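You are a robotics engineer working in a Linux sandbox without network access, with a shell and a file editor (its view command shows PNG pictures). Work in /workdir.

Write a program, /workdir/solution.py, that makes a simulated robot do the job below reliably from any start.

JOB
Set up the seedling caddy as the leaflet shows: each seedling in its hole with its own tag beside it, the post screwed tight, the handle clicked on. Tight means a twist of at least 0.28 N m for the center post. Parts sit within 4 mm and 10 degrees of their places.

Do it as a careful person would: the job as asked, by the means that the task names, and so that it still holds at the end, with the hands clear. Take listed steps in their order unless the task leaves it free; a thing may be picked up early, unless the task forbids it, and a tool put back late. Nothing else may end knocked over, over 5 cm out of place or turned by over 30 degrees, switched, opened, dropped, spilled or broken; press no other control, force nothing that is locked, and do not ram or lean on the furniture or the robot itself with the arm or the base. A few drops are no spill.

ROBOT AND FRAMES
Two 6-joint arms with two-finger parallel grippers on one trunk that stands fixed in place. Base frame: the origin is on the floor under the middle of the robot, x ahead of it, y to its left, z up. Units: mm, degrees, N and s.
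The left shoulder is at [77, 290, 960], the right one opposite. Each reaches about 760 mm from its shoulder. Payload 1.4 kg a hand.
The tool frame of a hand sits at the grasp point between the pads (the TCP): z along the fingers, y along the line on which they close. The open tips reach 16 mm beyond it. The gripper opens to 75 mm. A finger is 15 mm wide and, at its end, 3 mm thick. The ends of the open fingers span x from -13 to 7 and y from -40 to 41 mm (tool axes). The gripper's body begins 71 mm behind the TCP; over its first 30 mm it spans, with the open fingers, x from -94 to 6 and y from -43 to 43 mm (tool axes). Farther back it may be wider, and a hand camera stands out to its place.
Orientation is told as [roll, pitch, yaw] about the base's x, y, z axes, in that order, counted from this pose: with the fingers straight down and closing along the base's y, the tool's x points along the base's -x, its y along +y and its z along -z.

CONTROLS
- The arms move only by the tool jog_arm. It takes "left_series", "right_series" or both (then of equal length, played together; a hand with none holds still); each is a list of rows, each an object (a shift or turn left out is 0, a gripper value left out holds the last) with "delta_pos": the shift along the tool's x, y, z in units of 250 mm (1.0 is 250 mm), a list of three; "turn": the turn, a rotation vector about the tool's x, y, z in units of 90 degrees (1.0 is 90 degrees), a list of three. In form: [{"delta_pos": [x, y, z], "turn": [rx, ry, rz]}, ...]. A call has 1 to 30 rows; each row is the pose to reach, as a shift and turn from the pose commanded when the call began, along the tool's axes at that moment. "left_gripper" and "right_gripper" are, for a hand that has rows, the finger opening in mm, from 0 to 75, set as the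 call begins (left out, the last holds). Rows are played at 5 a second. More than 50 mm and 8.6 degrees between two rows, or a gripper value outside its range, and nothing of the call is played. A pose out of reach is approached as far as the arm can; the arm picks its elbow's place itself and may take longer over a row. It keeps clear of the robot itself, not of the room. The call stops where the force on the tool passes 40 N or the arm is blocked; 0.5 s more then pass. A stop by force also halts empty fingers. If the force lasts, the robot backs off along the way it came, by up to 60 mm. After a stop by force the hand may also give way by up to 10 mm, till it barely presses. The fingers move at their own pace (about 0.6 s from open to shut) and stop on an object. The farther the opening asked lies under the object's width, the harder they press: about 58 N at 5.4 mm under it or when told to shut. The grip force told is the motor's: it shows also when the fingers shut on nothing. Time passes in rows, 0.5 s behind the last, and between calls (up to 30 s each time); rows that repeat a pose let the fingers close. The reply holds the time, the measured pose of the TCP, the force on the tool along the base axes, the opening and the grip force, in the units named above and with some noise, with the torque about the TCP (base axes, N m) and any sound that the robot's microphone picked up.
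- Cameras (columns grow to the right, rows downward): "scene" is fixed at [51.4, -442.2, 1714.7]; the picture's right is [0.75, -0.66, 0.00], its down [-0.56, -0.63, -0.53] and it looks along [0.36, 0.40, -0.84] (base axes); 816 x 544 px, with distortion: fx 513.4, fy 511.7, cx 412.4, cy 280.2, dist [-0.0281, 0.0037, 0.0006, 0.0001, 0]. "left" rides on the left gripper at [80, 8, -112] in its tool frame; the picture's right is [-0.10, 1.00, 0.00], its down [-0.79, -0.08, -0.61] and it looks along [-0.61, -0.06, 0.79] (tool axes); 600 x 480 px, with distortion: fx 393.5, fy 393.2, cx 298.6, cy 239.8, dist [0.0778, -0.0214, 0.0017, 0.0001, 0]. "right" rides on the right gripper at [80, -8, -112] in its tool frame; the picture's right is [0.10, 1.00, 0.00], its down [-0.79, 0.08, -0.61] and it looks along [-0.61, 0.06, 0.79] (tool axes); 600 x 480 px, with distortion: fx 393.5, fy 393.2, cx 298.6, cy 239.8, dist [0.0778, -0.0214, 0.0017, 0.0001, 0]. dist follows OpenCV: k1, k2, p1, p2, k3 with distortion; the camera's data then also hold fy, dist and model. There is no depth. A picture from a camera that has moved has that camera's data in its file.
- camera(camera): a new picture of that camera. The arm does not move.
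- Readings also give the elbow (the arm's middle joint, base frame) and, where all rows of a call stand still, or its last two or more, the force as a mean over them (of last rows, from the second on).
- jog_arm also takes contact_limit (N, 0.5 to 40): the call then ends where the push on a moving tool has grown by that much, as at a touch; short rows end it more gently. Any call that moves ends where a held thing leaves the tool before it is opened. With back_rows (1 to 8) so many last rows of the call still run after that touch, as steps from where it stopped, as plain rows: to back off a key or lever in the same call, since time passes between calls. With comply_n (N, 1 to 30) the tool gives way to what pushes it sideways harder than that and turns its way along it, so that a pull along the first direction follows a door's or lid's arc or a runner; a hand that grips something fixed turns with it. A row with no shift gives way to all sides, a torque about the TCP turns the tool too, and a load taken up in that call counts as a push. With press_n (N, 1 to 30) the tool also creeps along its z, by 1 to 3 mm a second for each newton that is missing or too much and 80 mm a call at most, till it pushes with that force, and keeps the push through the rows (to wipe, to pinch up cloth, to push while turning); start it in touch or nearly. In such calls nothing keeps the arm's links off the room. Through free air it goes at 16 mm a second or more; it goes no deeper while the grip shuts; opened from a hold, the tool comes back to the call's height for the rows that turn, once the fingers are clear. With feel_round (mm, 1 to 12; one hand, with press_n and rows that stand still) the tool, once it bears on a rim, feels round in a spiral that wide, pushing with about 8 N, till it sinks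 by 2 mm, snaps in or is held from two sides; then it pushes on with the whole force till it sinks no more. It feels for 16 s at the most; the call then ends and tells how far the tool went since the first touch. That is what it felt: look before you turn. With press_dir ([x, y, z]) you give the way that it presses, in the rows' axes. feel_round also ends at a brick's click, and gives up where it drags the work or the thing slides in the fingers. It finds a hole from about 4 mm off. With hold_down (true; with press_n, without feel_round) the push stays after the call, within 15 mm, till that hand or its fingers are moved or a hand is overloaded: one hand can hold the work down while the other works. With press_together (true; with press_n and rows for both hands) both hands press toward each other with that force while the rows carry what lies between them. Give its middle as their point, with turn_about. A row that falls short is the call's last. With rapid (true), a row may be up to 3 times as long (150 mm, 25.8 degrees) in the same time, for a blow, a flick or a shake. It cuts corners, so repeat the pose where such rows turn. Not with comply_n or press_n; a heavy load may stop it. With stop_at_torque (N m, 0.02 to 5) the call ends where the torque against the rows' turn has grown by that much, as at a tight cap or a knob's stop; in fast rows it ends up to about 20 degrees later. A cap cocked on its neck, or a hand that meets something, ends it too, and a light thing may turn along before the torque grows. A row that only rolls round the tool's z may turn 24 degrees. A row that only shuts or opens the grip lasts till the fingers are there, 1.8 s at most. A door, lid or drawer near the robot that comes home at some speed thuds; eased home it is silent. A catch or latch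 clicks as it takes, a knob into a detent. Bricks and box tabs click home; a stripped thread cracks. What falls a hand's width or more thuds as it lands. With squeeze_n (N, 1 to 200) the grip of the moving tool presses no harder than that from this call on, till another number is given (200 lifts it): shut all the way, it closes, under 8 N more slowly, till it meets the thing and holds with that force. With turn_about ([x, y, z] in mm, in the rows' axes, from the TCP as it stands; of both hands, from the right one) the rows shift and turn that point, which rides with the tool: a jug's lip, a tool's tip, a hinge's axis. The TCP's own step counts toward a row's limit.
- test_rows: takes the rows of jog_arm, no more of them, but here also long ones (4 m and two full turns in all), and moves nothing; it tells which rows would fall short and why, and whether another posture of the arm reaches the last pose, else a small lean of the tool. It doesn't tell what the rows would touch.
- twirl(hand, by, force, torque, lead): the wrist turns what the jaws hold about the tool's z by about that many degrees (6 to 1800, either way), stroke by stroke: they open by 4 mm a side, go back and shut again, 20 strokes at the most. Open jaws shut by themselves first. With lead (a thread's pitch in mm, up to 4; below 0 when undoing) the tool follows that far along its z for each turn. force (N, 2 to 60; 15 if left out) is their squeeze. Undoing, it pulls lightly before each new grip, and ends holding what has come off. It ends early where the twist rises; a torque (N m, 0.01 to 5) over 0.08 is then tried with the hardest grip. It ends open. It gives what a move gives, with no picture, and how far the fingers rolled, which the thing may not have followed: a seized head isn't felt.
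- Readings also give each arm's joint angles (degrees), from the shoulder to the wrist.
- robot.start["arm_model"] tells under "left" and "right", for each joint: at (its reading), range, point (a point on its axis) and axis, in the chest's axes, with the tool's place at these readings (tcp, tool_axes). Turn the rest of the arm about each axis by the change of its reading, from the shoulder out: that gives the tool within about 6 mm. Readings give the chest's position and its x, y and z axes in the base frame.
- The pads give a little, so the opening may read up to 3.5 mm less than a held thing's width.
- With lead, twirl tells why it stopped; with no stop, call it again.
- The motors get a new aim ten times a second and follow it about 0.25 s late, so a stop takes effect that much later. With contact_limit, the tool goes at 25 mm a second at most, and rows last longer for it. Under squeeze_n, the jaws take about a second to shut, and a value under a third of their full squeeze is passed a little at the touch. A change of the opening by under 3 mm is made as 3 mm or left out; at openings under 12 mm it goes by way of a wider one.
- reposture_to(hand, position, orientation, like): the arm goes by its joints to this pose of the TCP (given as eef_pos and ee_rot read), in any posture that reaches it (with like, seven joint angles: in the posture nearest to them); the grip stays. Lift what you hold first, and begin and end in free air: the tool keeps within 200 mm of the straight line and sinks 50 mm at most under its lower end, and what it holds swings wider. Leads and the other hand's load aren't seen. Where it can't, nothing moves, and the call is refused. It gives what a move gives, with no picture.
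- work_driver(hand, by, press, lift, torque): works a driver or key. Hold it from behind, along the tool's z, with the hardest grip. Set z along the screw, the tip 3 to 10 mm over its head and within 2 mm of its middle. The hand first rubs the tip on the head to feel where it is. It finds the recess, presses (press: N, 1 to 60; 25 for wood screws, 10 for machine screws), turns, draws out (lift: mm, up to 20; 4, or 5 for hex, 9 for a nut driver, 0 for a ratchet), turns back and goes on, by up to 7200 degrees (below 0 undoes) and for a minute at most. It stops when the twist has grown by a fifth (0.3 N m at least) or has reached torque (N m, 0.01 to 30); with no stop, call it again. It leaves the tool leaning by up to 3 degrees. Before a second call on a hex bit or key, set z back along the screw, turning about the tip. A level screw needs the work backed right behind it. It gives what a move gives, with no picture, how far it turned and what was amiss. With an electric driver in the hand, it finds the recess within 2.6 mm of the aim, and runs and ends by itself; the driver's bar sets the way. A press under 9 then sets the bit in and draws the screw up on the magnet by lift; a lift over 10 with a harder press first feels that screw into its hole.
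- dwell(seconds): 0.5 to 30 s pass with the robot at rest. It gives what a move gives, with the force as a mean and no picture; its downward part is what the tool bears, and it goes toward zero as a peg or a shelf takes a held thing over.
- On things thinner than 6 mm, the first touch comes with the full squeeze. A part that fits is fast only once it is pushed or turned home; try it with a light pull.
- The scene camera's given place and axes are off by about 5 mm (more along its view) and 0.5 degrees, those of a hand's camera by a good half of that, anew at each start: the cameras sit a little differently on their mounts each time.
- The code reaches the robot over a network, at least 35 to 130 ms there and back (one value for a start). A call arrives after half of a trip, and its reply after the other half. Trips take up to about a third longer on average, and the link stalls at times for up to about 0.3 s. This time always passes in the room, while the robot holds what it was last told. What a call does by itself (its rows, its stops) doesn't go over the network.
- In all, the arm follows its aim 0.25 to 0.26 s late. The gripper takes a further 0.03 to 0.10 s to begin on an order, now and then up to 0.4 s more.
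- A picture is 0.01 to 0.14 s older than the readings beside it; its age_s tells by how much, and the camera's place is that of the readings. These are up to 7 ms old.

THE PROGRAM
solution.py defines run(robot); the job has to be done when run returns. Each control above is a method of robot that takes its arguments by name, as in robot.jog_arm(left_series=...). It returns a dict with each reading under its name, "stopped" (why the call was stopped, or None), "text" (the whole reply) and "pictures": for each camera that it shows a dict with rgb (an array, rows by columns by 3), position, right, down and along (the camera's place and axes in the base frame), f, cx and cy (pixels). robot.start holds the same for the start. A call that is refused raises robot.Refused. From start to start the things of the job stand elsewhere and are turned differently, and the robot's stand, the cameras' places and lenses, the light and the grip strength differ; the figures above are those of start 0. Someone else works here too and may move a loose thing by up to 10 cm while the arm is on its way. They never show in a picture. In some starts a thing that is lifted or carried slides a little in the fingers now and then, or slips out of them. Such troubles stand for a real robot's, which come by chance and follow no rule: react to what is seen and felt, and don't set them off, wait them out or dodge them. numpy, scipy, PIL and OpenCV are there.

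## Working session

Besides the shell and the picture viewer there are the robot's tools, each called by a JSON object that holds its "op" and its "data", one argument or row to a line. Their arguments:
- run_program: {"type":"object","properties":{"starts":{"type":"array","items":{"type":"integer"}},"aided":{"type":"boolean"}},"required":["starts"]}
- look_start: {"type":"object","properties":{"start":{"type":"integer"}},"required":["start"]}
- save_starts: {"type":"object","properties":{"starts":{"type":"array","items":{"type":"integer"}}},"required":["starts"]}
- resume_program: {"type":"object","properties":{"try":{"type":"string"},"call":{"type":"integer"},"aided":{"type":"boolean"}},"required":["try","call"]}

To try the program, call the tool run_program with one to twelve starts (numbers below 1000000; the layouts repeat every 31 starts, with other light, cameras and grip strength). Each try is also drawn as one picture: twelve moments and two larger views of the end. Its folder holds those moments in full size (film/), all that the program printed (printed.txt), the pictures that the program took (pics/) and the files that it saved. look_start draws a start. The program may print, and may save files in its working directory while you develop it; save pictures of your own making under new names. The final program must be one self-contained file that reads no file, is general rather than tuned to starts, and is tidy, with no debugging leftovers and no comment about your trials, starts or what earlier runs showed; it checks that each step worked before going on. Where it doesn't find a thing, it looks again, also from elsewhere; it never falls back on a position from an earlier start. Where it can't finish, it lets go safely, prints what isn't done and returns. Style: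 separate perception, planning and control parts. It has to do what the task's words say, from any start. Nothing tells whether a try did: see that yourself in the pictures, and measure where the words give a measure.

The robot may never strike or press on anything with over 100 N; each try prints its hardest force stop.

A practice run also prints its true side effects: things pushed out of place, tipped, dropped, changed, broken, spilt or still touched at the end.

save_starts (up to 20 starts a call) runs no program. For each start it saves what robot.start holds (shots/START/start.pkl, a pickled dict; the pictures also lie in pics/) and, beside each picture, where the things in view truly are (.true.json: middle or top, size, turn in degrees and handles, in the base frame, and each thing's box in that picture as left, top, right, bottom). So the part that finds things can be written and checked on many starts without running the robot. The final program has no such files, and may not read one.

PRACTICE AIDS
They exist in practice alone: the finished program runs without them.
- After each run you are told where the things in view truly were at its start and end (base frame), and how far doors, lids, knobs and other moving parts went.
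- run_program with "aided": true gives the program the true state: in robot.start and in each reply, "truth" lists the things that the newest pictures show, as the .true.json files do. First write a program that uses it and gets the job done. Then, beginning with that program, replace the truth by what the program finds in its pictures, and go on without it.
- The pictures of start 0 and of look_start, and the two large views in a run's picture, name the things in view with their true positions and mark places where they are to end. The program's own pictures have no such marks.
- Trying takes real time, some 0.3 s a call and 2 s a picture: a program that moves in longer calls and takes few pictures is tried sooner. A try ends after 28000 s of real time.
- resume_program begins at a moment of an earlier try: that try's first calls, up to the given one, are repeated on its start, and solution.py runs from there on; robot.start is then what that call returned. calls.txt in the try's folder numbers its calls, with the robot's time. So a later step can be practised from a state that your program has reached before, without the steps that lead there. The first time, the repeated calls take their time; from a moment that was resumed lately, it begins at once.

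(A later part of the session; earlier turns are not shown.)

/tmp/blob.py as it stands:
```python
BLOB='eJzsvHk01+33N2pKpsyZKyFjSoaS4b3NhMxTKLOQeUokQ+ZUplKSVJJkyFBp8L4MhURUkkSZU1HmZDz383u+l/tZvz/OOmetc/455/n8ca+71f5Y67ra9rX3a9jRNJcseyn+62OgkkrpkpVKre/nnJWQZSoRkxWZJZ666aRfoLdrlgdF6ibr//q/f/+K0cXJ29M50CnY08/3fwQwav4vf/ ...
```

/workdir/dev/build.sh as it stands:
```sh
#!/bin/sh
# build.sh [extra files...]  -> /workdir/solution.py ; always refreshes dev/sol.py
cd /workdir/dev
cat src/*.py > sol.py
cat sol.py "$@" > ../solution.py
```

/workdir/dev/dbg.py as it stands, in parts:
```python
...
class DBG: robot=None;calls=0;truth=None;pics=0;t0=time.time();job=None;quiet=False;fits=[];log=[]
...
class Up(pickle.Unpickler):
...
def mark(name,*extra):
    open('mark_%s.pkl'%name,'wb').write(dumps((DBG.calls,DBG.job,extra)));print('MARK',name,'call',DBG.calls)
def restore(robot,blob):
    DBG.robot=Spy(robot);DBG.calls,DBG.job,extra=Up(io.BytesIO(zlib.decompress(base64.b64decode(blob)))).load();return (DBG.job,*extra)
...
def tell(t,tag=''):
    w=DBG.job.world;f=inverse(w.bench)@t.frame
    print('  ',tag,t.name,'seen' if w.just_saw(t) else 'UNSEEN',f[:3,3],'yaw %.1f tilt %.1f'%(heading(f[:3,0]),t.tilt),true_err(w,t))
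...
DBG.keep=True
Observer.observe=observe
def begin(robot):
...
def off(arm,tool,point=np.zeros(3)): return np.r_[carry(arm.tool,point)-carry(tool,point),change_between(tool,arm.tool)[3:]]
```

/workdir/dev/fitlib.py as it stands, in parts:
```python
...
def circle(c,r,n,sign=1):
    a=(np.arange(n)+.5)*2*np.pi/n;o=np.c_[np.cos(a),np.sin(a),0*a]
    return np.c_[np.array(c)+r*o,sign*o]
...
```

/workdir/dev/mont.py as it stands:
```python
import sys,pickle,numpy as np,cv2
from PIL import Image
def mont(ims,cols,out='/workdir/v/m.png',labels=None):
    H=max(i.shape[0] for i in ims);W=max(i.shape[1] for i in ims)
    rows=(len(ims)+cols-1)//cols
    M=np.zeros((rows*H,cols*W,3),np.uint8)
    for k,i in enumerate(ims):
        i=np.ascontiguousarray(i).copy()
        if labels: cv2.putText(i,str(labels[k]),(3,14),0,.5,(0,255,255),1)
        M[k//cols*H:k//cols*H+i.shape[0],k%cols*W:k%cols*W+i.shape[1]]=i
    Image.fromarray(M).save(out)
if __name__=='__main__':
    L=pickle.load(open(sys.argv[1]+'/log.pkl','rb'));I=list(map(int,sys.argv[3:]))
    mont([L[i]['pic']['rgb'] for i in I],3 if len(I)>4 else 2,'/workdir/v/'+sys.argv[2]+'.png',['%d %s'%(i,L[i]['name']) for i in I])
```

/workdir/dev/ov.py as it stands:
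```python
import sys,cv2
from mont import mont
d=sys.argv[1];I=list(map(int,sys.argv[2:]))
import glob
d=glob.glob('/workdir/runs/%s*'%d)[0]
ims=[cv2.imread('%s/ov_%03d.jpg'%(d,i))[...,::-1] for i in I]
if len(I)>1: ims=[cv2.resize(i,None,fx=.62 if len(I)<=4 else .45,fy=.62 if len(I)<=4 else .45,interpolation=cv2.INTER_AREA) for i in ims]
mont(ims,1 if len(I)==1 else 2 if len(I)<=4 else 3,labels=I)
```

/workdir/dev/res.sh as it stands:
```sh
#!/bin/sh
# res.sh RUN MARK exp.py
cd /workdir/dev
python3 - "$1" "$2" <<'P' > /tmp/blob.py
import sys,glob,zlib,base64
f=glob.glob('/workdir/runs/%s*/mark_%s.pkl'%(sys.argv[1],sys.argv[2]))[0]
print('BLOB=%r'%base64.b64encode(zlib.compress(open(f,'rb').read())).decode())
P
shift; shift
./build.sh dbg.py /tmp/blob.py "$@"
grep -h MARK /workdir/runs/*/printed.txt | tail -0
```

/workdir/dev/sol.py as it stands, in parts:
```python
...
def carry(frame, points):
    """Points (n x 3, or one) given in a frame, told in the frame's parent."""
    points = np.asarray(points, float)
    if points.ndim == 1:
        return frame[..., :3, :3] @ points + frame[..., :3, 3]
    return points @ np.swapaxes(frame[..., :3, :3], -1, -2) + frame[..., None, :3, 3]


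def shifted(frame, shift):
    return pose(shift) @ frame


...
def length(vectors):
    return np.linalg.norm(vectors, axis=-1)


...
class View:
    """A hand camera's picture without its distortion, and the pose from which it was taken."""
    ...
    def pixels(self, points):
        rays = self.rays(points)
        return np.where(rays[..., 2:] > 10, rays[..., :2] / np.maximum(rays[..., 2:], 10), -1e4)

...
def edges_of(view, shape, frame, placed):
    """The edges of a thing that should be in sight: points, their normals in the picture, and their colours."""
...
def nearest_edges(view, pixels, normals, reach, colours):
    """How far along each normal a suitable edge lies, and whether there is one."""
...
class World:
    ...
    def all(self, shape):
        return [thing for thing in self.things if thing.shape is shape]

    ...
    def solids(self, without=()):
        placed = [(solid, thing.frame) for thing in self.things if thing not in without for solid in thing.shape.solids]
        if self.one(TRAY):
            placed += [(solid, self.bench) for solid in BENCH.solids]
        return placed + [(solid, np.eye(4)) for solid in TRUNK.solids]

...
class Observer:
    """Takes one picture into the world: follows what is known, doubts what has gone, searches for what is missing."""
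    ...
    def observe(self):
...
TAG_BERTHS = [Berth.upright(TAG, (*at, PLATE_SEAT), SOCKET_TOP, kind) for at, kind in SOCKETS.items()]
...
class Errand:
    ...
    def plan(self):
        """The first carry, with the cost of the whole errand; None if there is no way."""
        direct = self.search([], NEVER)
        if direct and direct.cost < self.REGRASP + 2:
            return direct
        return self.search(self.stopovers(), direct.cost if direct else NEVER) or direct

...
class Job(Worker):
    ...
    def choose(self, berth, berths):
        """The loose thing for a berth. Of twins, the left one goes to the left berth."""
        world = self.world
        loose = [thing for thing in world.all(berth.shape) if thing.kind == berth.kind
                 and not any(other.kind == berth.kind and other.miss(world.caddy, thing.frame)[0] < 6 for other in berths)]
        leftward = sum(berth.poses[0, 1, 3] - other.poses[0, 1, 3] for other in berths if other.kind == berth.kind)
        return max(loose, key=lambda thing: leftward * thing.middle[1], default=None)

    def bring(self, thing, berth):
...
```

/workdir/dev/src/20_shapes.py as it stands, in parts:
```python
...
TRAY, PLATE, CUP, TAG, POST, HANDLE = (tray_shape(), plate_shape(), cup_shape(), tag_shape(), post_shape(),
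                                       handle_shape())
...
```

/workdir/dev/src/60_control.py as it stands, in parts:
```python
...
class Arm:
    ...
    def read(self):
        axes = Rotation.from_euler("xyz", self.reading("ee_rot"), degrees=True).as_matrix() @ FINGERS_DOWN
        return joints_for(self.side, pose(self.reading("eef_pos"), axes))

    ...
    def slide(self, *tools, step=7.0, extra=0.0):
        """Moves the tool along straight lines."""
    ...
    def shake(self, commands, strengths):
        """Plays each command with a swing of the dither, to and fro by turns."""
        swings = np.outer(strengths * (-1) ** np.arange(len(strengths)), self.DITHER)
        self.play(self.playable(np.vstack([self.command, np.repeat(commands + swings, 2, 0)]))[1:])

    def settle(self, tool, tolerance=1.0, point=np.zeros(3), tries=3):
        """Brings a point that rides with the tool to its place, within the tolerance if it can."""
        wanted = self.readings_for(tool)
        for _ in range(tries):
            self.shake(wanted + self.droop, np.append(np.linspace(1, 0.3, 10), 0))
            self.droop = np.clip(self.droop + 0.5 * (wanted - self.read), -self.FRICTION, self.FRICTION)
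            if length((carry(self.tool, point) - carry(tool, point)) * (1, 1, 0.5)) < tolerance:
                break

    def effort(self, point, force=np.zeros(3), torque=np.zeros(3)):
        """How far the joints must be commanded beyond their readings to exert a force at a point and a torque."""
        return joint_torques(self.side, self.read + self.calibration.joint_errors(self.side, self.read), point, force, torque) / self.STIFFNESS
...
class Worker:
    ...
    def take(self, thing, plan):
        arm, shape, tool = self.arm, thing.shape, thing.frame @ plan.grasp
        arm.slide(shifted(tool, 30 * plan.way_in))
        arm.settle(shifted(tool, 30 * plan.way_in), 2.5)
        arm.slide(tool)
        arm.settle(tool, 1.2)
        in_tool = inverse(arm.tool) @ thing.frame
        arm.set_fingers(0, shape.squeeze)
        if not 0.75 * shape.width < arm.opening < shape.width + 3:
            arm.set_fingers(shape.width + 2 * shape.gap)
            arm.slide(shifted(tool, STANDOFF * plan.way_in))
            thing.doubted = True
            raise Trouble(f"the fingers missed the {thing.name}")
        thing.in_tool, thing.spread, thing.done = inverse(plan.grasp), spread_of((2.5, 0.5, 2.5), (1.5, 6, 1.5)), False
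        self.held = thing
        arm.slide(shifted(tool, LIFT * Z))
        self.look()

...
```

View /workdir/v/m.png

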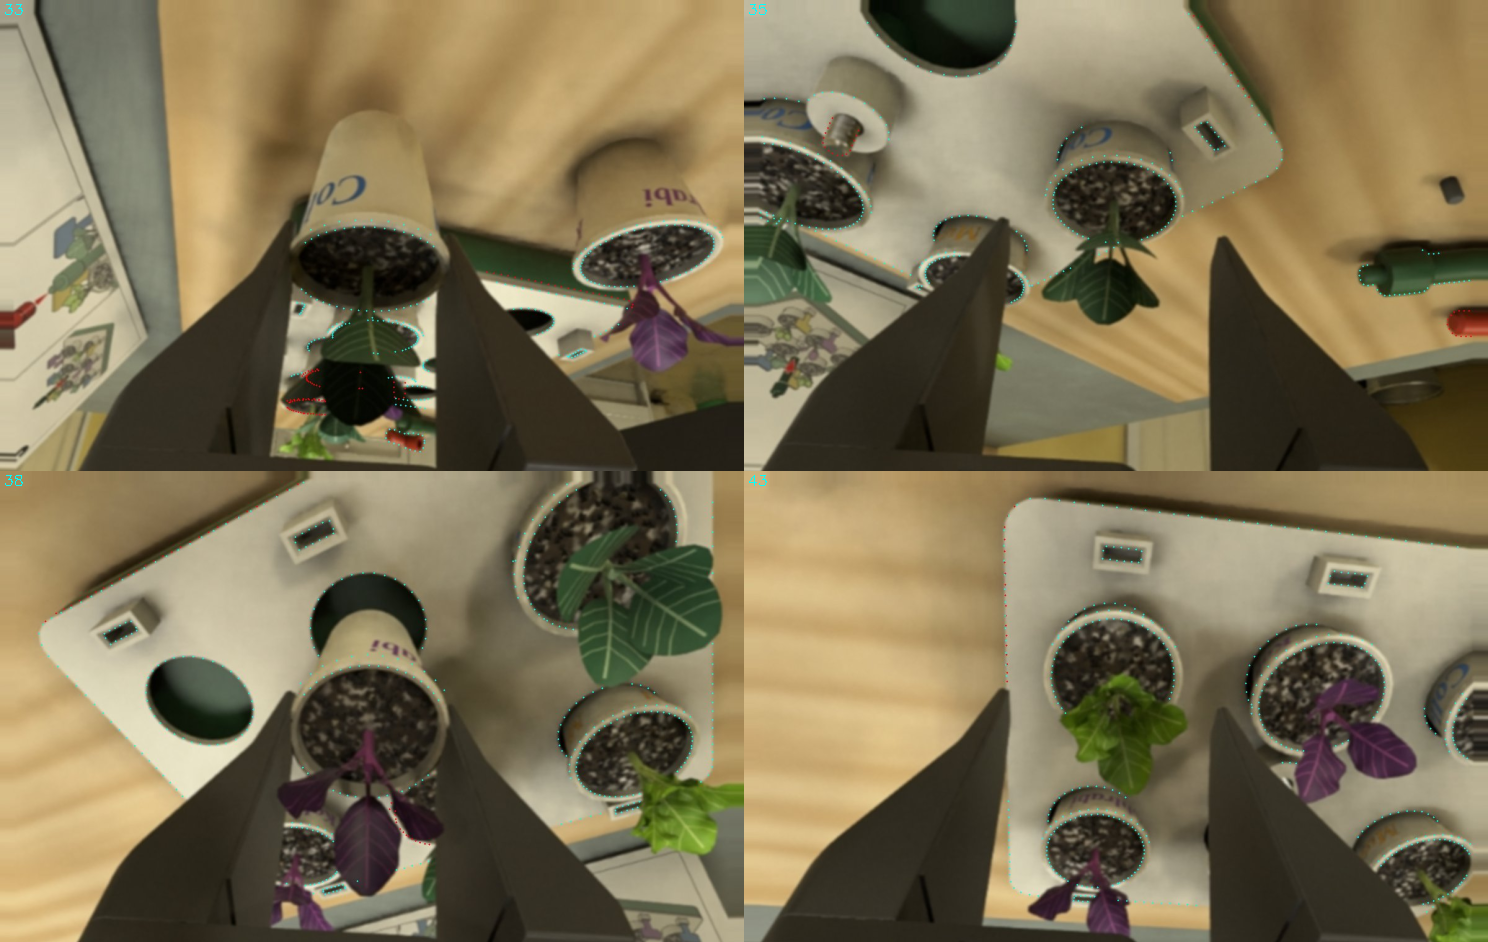

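```bash
cd /workdir/dev; python3 - <<'E'
s=open('src/60_control.py').read()
s=s.replace('''            self.shake(wanted + self.droop, np.append(np.linspace(1, 0.3, 10), 0))
            self.droop = np.clip(self.droop + 0.5 * (wanted - self.read), -self.FRICTION, self.FRICTION)
            if length((carry(self.tool, point) - carry(tool, point)) * (1, 1, 0.5)) < tolerance:
                break
''','''            if length((carry(self.tool, point) - carry(tool, point)) * (1, 1, 0.5)) < tolerance:
                break
            self.shake(wanted + self.droop, np.linspace(1, 0.5, 6))
            self.droop = np.clip(self.droop + 0.3 * (wanted - self.read), -self.FRICTION / 2, self.FRICTION / 2)
''')
s=s.replace('''        arm.slide(shifted(tool, 30 * plan.way_in))
        arm.settle(shifted(tool, 30 * plan.way_in), 2.5)
        arm.slide(tool)
        arm.settle(tool, 1.2)
''','''        arm.slide(tool)
        print("    at grasp", off(arm, tool))
        arm.settle(tool, 1.8)
''')
open('src/60_control.py','w').write(s)
E
cat > e2.py <<'E'
def run(robot):
    j,=restore(robot,BLOB);w=j.world
    for t in w.all(TAG): tell(t)
    for b in TAG_BERTHS[:3]:
        t=j.choose(b,TAG_BERTHS)
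        j.bring(t,b)
    mark('tags3');print(DBG.clock,time.time()-DBG.t0)
E
./res.sh 015 cups e2.py
```

```text
(no output)
```

{"op": "resume_program", "data": {
  "try": "runs/015_start4",
  "call": 215,
  "aided": true
}}

```text
start 4: the program ran to its end; ended at 847 s after 142 calls; force stops 0; side effects: none; picture: runs/016_start4/film.png
truly, at the start (base frame, mm): cup plate middle [488.0, 419.0, 764.0], turned 6.0 degrees; collard seedling middle [499.0, -111.0, 794.0], turned -100.0 degrees; collard tag middle [309.0, -280.0, 778.0], turned -90.0 degrees; kohlrabi seedling middle [382.0, -105.0, 794.0], turned -21.0 degrees; kohlrabi tag middle [259.0, -280.0, 778.0], turned -90.0 degrees; mustard seedling middle [499.0, -195.0, 795.0], turned -88.0 degrees; mustard tag middle [259.0, -110.0, 778.0], turned -90.0 degrees; mustard seedling middle [419.0, -290.0, 795.0], turned 4.0 degrees; mustard tag middle [309.0, -195.0, 778.0], turned -90.0 degrees; collard seedling middle [368.0, -200.0, 794.0], turned 48.0 degrees; collard tag middle [309.0, -110.0, 778.0], turned -90.0 degrees; kohlrabi seedling middle [532.0, -335.0, 794.0], turned -149.0 degrees; kohlrabi tag middle [259.0, -195.0, 778.0], turned -90.0 degrees; center post middle [277.0, 354.0, 762.0], turned 149.0 degrees; carry handle middle [255.0, 457.0, 761.0], turned 141.0 degrees; caddy board middle [394.0, 80.0, 754.0], turned -90.0 degrees
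truly, at the end (base frame, mm): cup plate middle [413.0, 81.0, 783.0], turned -90.0 degrees; collard seedling middle [369.0, 160.0, 798.0], turned -158.0 degrees; collard tag middle [499.0, 80.0, 808.0], turned -91.0 degrees; kohlrabi seedling middle [369.0, 82.0, 798.0], turned -177.0 degrees; kohlrabi tag middle [500.0, 0.0, 808.0], turned -90.0 degrees; mustard seedling middle [457.0, 162.0, 799.0], turned 4.0 degrees; mustard tag middle [498.0, 161.0, 808.0], turned -90.0 degrees; mustard seedling middle [369.0, 2.0, 799.0], turned 1.0 degrees; collard seedling middle [456.0, 82.0, 798.0], turned -15.0 degrees; collard tag middle [309.0, -110.0, 778.0], turned -90.0 degrees; kohlrabi seedling middle [456.0, 2.0, 798.0], turned -113.0 degrees; center post middle [277.0, 354.0, 762.0], turned 149.0 degrees; carry handle middle [255.0, 457.0, 761.0], turned 141.0 degrees; green drip tray middle [414.0, 80.0, 780.0], turned -90.0 degrees; caddy board middle [394.0, 80.0, 754.0], turned -90.0 degrees; leaflet middle [703.0, 0.0, 873.0], turned -88.0 degrees
 0.33] [1.3, 0.2, 4.5]
     above [ 0.23  1.08 16.66 -0.   -0.08 -0.1 ] [-0.1, 1.3, -0.5]
     pecked [ 2.79  1.3   9.67  0.47 -0.53 -0.38] [0.2, 0.0, 4.0]
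     above [-0.51  0.45 16.91  0.01 -0.08  0.09] [2.4, 2.7, -0.2]
     pecked [ 0.13  0.82 10.02  0.3  -0.31  0.05] [0.4, 0.3, 4.9]
     above [ 0.56 -0.83 16.81 -0.31 -0.17 -0.04] [1.5, 0.5, 0.2]
     pecked [ 2.98  1.02  8.1   0.14 -0.55 -0.08] [-0.7, -0.8, 0.2]
     lowered [ 2.48  0.37 -1.38  0.25 -0.57 -0.09] [-1.9, -2.1, 1.2]
     shaken [ 2.71 -0.09 -2.99 -0.1  -0.61  0.  ] [2.4, 3.6, 2.2]
 pic 59 c318 R 0.4s 16 SeSePlSeSeSeTaTa | pl:142/156 
   after kohlrabi tag seen [-84.64 -79.95  29.22] yaw -0.1 tilt 4.6 true [-84. -80.  58.] yaw -90.0 tilt 6 err [ 1.58 -0.04 -0.87]
 pic 60 c322 L 0.4s 16 SeSePlTaSeSeSeTaTaSe | pl:172/180 
plan kohlrabi tag 1 0.2577078631873609 [ 85.  -80.   29.5]
   before kohlrabi tag seen [-85.5  -80.19  29.4 ] yaw -0.5 tilt 5.0 true [-84. -80.  58.] yaw -90.0 tilt 6 err [ 0.94 -0.12 -0.7 ]
    at grasp [ 0.62 -0.92  1.66  0.11 -0.3   0.13]
 pic 61 c327 L 0.4s 16 SeSePlTaSeSeSeTaTaSe | pl:125/158 ta:66/77 
    width 37.3 25.6 [-1.08  0.18  0.2  -0.45  1.05 -0.13]
   held kohlrabi tag seen [-82.79 -79.73  65.96] yaw -0.2 tilt 6.2 true [-83. -80.  96.] yaw -90.0 tilt 6 err [ 3.23  0.16 -2.2 ]
 pic 62 c329 L 0.2s 16 PlTaTa | pl:37/38 ta:68/77 
     above [-3.76  0.79 11.66  0.35  0.54 -0.15] [-1.4, 0.7, -1.4]
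     pecked [ 0.3  -1.71 10.19 -0.12 -0.25 -0.13] [0.6, 0.1, 1.6]
     above [-1.32  0.86 17.47  0.2   0.24  0.04] [-0.5, -0.1, -0.8]
     pecked [ 1.3  -1.5   9.46 -0.2  -0.47  0.  ] [1.2, -1.2, 1.3]
     above [ 0.39 -0.29 16.57  0.17  0.07 -0.05] [0.0, -1.2, 0.0]
     pecked [-0.33 -0.87 10.54  0.03 -0.17 -0.11] [3.4, -2.7, 4.4]
     above [-0.43  1.47 16.58  0.37 -0.05 -0.25] [0.9, -1.3, 0.0]
     pecked [ 1.1  -0.19  9.28  0.05 -0.29 -0.29] [0.5, -0.5, 2.3]
     above [-2.36  2.09 16.87  0.17  0.38  0.02] [0.7, -0.6, -0.5]
     pecked [-1.17 -0.52 10.67 -0.14 -0.02 -0.08] [-1.1, 1.2, 0.9]
     above [ 0.36 -0.72 15.04  0.17  0.06  0.04] [-1.7, 1.2, -0.4]
     pecked [ 1.1  -2.23  6.71  0.02 -0.3   0.09] [0.8, 0.0, 0.1]
     lowered [ 2.8   0.44 -2.13 -0.17 -0.38  0.28] [-2.8, 1.7, -0.7]
     shaken [ 2.54 -0.39 -2.28 -0.08 -0.4  -0.1 ] [4.1, -2.8, 3.0]
 pic 63 c357 L 0.2s 16 PlSeTaTaSe | pl:33/38 
   after kohlrabi tag seen [ 85.99 -80.29  29.74] yaw -0.5 tilt 3.1 true [ 86. -80.  58.] yaw -90.0 tilt 6 err [ 1.5 -0.2 -0.3]
MARK tags3 call 357
847.2 837.13032579422
```

```bash
cd /workdir; grep -vE "^ pic" runs/016_start4/printed.txt | cut -c1-150 | head -75; python3 dev/ov.py 016 57 58 61 62
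```

```text
    mustard tag UNSEEN [-154.12 -189.32   -0.66] yaw -180.0 tilt 1.6 
    collard tag UNSEEN [-105.65 -189.11   -0.63] yaw -1.1 tilt 0.9 
    collard tag UNSEEN [-107.09 -359.41   -0.98] yaw 0.2 tilt 1.0 
    kohlrabi tag UNSEEN [-155.53 -274.37   -0.26] yaw 0.8 tilt 1.0 
    kohlrabi tag UNSEEN [-152.32 -360.15   -1.36] yaw 0.6 tilt 1.3 
    mustard tag UNSEEN [-106.33 -275.2    -0.44] yaw 179.4 tilt 1.6 
plan mustard tag 1 0.09391057190101298 [85.  80.  29.5]
   before mustard tag seen [-153.28 -190.09   -0.8 ] yaw 179.7 tilt 0.7 true [-155. -190.   28.] yaw -90.0 tilt 0 err [ 1.38 -0.05 -0.81]
    at grasp [-0.14 -1.25  4.76 -0.29 -0.34 -0.15]
    width 37.4 25.5 [-0.29  0.72  1.57 -0.6   0.3   0.11]
   held mustard tag seen [-152.82 -189.12   32.77] yaw 179.4 tilt 0.7 true [-155. -189.   63.] yaw -90.0 tilt 2 err [ 1.99 -0.41 -2.24]
     above [-1.13 -0.66 15.82  0.   -0.   -0.13] [3.8, -1.5, 0.0]
     pecked [ 0.8  -1.21  8.08  0.07 -0.14 -0.14] [0.6, 1.1, 0.9]
     lowered [ 1.28 -0.64  0.6   0.09 -0.14 -0.13] [-0.6, -0.3, 0.6]
     shaken [ 0.74  0.05 -2.99 -0.01 -0.11  0.03] [5.3, -1.9, 1.5]
   after mustard tag seen [85.68 80.78 29.28] yaw -179.9 tilt 0.5 true [84. 81. 58.] yaw -90.0 tilt 1 err [ 1.45 -0.2  -0.72]
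plan collard tag -1 3.111778596129906 [-85.  -80.   29.5]
   before collard tag seen [-103.36 -359.     -0.95] yaw 0.0 tilt 1.2 true [-105. -360.   28.] yaw -90.0 tilt 0 err [ 1.06  1.07 -0.95]
    at grasp [ 0.48 -0.82 -0.26  0.46  0.37 -0.17]
    width 37.3 25.5 [-2.58 -0.08  0.56  0.3  -0.47  0.15]
   held collard tag seen [-100.21 -359.04   36.3 ] yaw -0.3 tilt 1.9 true [-103. -359.   67.] yaw -90.0 tilt 1 err [ 1.87  0.03 -2.71]
     above [ 0.17 -0.06 15.9  -0.06  0.04  0.01] [2.8, 2.4, -0.5]
     pecked [ 2.7   0.38  8.58  0.46 -0.28 -0.2 ] [-1.0, -0.3, 2.4]
     lowered [ 1.59  1.8  -0.68  0.57 -0.37 -0.07] [0.8, -0.5, 2.1]
     shaken [ 2.1  -0.36 -2.79  0.15 -0.42 -0.35] [0.5, 2.6, 0.1]
   after collard tag seen [-83.91 -80.42  28.82] yaw -0.1 tilt 0.9 true [-86. -80.  58.] yaw -90.0 tilt 0 err [ 1.66 -0.5  -1.18]
plan collard tag 1 0.1192106229871897 [85.   0.  29.5]
   before collard tag seen [-83.21 -80.    28.75] yaw -0.0 tilt 0.7 true [-86. -80.  58.] yaw -90.0 tilt 0 err [ 2.48  0.07 -1.25]
    at grasp [-1.31 -1.35  0.91  0.33 -0.21 -0.23]
    width 37.3 26.0 [-0.49 -0.66  0.86  0.3   1.02 -0.47]
   held collard tag seen [-81.26 -80.3   64.57] yaw 0.4 tilt 0.8 true [-85. -80.  95.] yaw -90.0 tilt 1 err [ 4.   -0.04 -2.44]
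     above [-0.76 -0.85 17.73  0.06 -0.1  -0.06] [0.2, -0.1, 0.9]
     pecked [ 0.94 -1.55  8.77 -0.05 -0.4  -0.12] [0.9, -0.1, 2.1]
     lowered [ 2.08 -2.66  2.12 -0.04 -0.4  -0.14] [0.0, 0.5, 1.0]
     shaken [ 1.86  0.27 -3.42 -0.02  0.15  0.03] [3.4, -2.0, 1.9]
   after collard tag seen [85.76  0.35 29.67] yaw -0.3 tilt 1.4 true [85.  1. 58.] yaw -90.0 tilt 0 err [ 0.07 -0.81 -0.34]
plan kohlrabi tag -1 3.3344306039646234 [-85.  -80.   29.5]
   before kohlrabi tag seen [-152.51 -358.99   -1.38] yaw 0.1 tilt 2.1 true [-155. -360.   28.] yaw -90.0 tilt 0 err [ 1.45  1.13 -1.4 ]
    at grasp [-0.39  0.28  0.27 -0.37 -0.05 -0.02]
    width 37.3 25.5 [-1.49  0.3   0.74 -0.09  1.45  0.54]
   held kohlrabi tag seen [-150.29 -358.75   34.47] yaw -0.2 tilt 0.9 true [-152. -360.   65.] yaw -90.0 tilt 0 err [ 1.34  1.5  -2.54]
     above [ 0.82  0.4  17.73  0.11 -0.08 -0.05] [3.3, 2.6, -0.7]
     pecked [ 0.04  1.77  9.85  0.34 -0.17  0.07] [-0.2, -1.0, 5.0]
     above [-1.02 -1.43 17.04 -0.5   0.05  0.22] [0.1, -0.5, 0.3]
     pecked [ 0.94  1.52 10.09 -0.16 -0.22  0.25] [2.1, 1.7, 5.2]
     above [-0.67 -1.13 16.49 -0.25 -0.11  0.2 ] [1.2, 1.8, -0.9]
     pecked [ 0.41  1.15  9.87  0.04 -0.44  0.33] [1.3, 0.2, 4.5]
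     above [ 0.23  1.08 16.66 -0.   -0.08 -0.1 ] [-0.1, 1.3, -0.5]
     pecked [ 2.79  1.3   9.67  0.47 -0.53 -0.38] [0.2, 0.0, 4.0]
     above [-0.51  0.45 16.91  0.01 -0.08  0.09] [2.4, 2.7, -0.2]
     pecked [ 0.13  0.82 10.02  0.3  -0.31  0.05] [0.4, 0.3, 4.9]
     above [ 0.56 -0.83 16.81 -0.31 -0.17 -0.04] [1.5, 0.5, 0.2]
     pecked [ 2.98  1.02  8.1   0.14 -0.55 -0.08] [-0.7, -0.8, 0.2]
     lowered [ 2.48  0.37 -1.38  0.25 -0.57 -0.09] [-1.9, -2.1, 1.2]
     shaken [ 2.71 -0.09 -2.99 -0.1  -0.61  0.  ] [2.4, 3.6, 2.2]
   after kohlrabi tag seen [-84.64 -79.95  29.22] yaw -0.1 tilt 4.6 true [-84. -80.  58.] yaw -90.0 tilt 6 err [ 1.58 -0.04 -0.87]
plan kohlrabi tag 1 0.2577078631873609 [ 85.  -80.   29.5]
   before kohlrabi tag seen [-85.5  -80.19  29.4 ] yaw -0.5 tilt 5.0 true [-84. -80.  58.] yaw -90.0 tilt 6 err [ 0.94 -0.12 -0.7 ]
    at grasp [ 0.62 -0.92  1.66  0.11 -0.3   0.13]
    width 37.3 25.6 [-1.08  0.18  0.2  -0.45  1.05 -0.13]
   held kohlrabi tag seen [-82.79 -79.73  65.96] yaw -0.2 tilt 6.2 true [-83. -80.  96.] yaw -90.0 tilt 6 err [ 3.23  0.16 -2.2 ]
     above [-3.76  0.79 11.66  0.35  0.54 -0.15] [-1.4, 0.7, -1.4]
     pecked [ 0.3  -1.71 10.19 -0.12 -0.25 -0.13] [0.6, 0.1, 1.6]
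     above [-1.32  0.86 17.47  0.2   0.24  0.04] [-0.5, -0.1, -0.8]
     pecked [ 1.3  -1.5   9.46 -0.2  -0.47  0.  ] [1.2, -1.2, 1.3]
     above [ 0.39 -0.29 16.57  0.17  0.07 -0.05] [0.0, -1.2, 0.0]
     pecked [-0.33 -0.87 10.54  0.03 -0.17 -0.11] [3.4, -2.7, 4.4]
     above [-0.43  1.47 16.58  0.37 -0.05 -0.25] [0.9, -1.3, 0.0]
     pecked [ 1.1  -0.19  9.28  0.05 -0.29 -0.29] [0.5, -0.5, 2.3]
     above [-2.36  2.09 16.87  0.17  0.38  0.02] [0.7, -0.6, -0.5]
     pecked [-1.17 -0.52 10.67 -0.14 -0.02 -0.08] [-1.1, 1.2, 0.9]
     above [ 0.36 -0.72 15.04  0.17  0.06  0.04] [-1.7, 1.2, -0.4]
     pecked [ 1.1  -2.23  6.71  0.02 -0.3   0.09] [0.8, 0.0, 0.1]
     lowered [ 2.8   0.44 -2.13 -0.17 -0.38  0.28] [-2.8, 1.7, -0.7]
     shaken [ 2.54 -0.39 -2.28 -0.08 -0.4  -0.1 ] [4.1, -2.8, 3.0]
```

View /workdir/v/m.png

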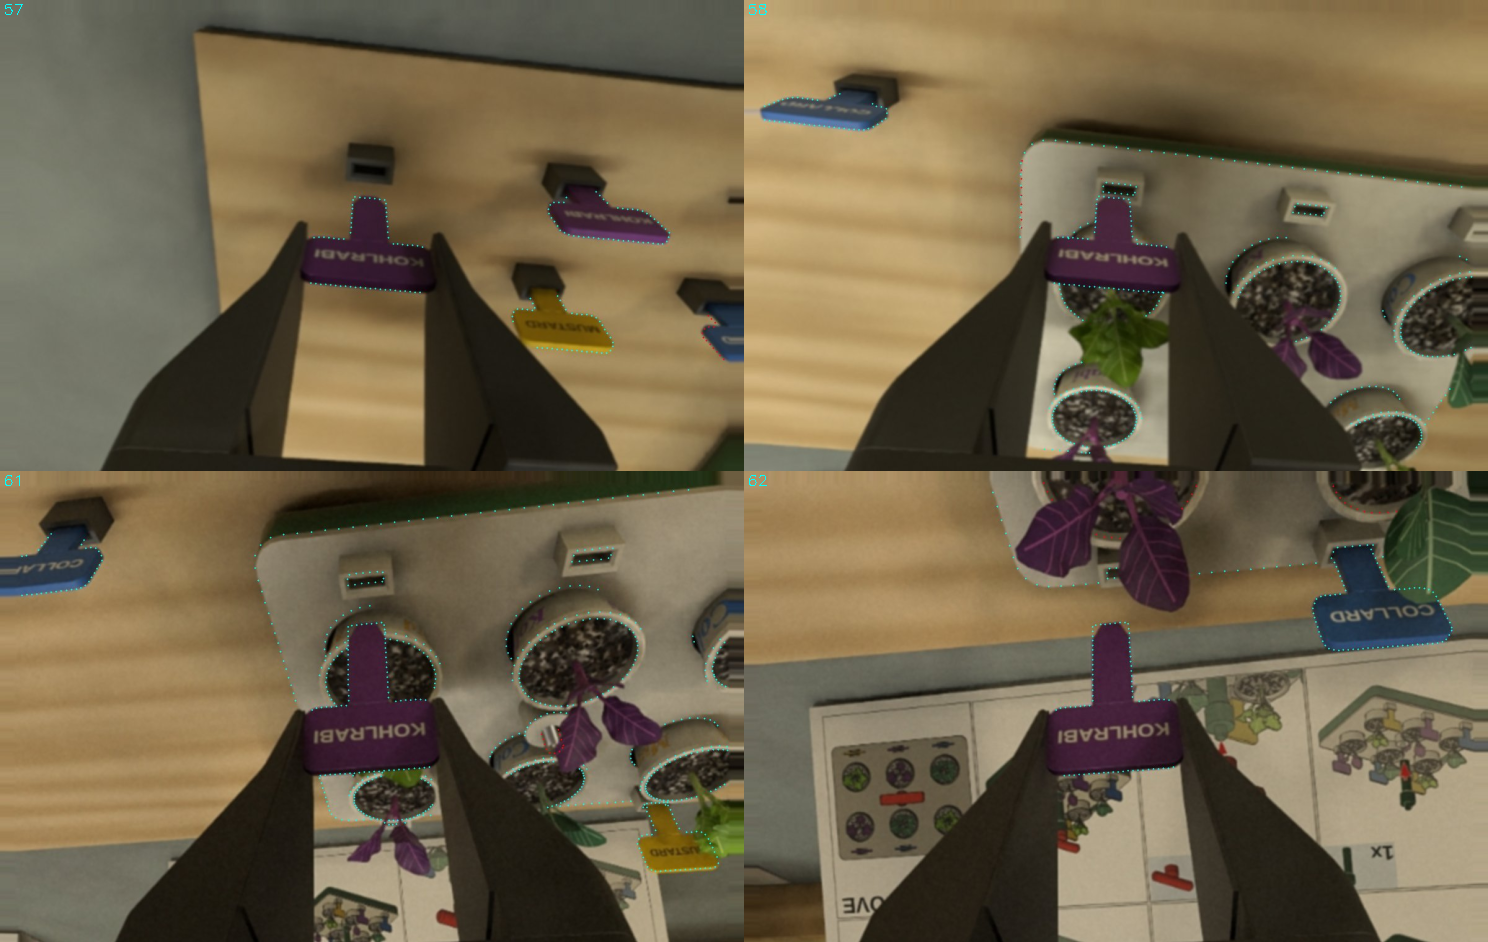

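```bash
cd /workdir/dev; cat > ob.py <<'E'
import glob,sys
exec(open('/workdir/dev/sol.py').read()+open('/workdir/dev/dbg.py').read().replace('Observer.observe=observe',''))
from mont import mont
def load(run,i):
    f=glob.glob('/workdir/runs/%s*/obs_%03d.pkl'%(run,i))[0]
    w,pic,st,truth=Up(open(f,'rb')).load();DBG.truth=truth;DBG.fits=[]
    return w,pic,st
def replay(run,i):
    w,pic,st=load(run,i);v=View(pic);o=Observer(w,v,st);o.observe();return w,v,o
def base_img(v):
    im=np.clip(v.rgb,0,255).astype(np.uint8).copy();im[~v.free]//=2;im[~v.free,2]+=40;return im
def zoomfit(v,P,N,colour,size=700,z=None,reach=4,gain=1):
    u=v.pixels(P);lo=np.maximum(u.min(0)-12,0).astype(int);hi=np.minimum(u.max(0)+12,v.size).astype(int)
    z=z or min(8,size/max(hi-lo))
    im=cv2.resize(np.clip(v.rgb*gain,0,255).astype(np.uint8)[lo[1]:hi[1],lo[0]:hi[0]],None,fx=z,fy=z,interpolation=cv2.INTER_CUBIC)
    o,f=nearest_edges(v,u,N,np.full(len(u),float(reach)),colour)
    for a,n,oo,ff in zip(u,N,o,f):
        c=tuple(np.round((a-lo+.5)*z-.5).astype(int).tolist())
        cv2.circle(im,c,2,(0,255,255) if ff and abs(oo)<1.2 else (255,0,255) if ff else (255,0,0),-1)
        if ff: cv2.line(im,c,tuple(np.round((a+n*oo-lo+.5)*z-.5).astype(int).tolist()),(255,255,255),1)
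    return im
def zoom(w,v,t,**k): return zoomfit(v,*edges_of(v,t.shape,t.frame,w.solids([t])),**k)
E
cat > t10.py <<'E'
from ob import *
ims=[]
for i in (62,57,46,52):
    w,v,o=replay('016',i);t=[t for t in w.things if t.in_tool is not None]
    if t: ims.append(zoom(w,v,t[0],gain=1.6))
mont(ims,2)
E
python3 t10.py
```

```text
(no output)
```

View /workdir/v/m.png

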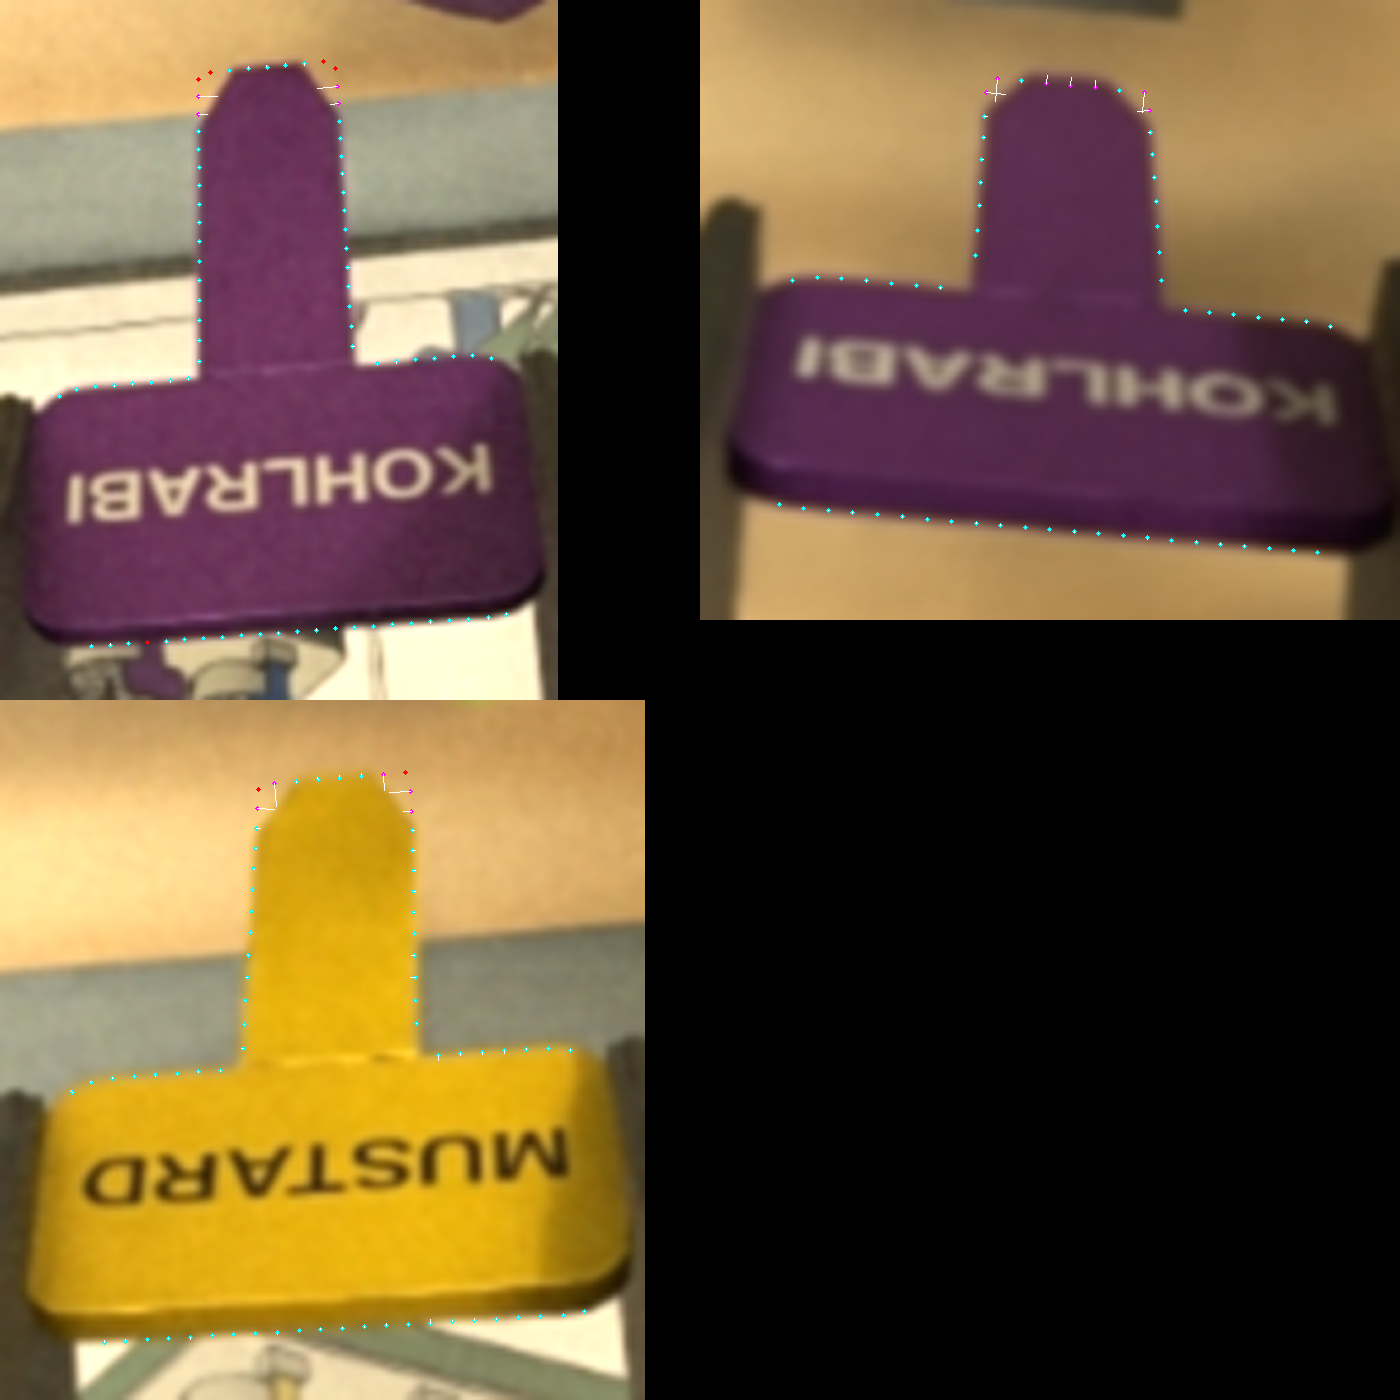

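```bash
cd /workdir; ls dev dev/src; wc -l dev/src/*
```

```text
dev:
ba.pkl
ba.py
ba2.pkl
ba2.py
ba3.py
ba4.py
base.py
body.py
body2.py
build.sh
cal.pkl
cams.pkl
crop.py
dbg.py
e1.py
e2.py
ex1.py
ex2.py
ex3.py
ex4.py
ex5.py
ex6.py
fitlib.py
geo1.py
geo2.py
geo3.py
geo4.py
geo5.py
geo6.py
geo7.py
geo8.py
kin0.py
layouts.pkl
leaf.py
mont.py
ob.py
ov.py
plateT.pkl
res.sh
sol.py
src
t.py
t1.py
t10.py
t2.py
t3.py
t4.py
t5.py
t6.py
t7.py
t8.py
t9.py
tagT.pkl
trayT.pkl
vis.py

dev/src:
10_basics.py
20_shapes.py
30_kinematics.py
40_perception.py
45_calibration.py
47_world.py
50_planning.py
60_control.py
70_job.py
   98 dev/src/10_basics.py
  277 dev/src/20_shapes.py
   65 dev/src/30_kinematics.py
  337 dev/src/40_perception.py
  108 dev/src/45_calibration.py
  226 dev/src/47_world.py
  286 dev/src/50_planning.py
  243 dev/src/60_control.py
   44 dev/src/70_job.py
 1684 total
```

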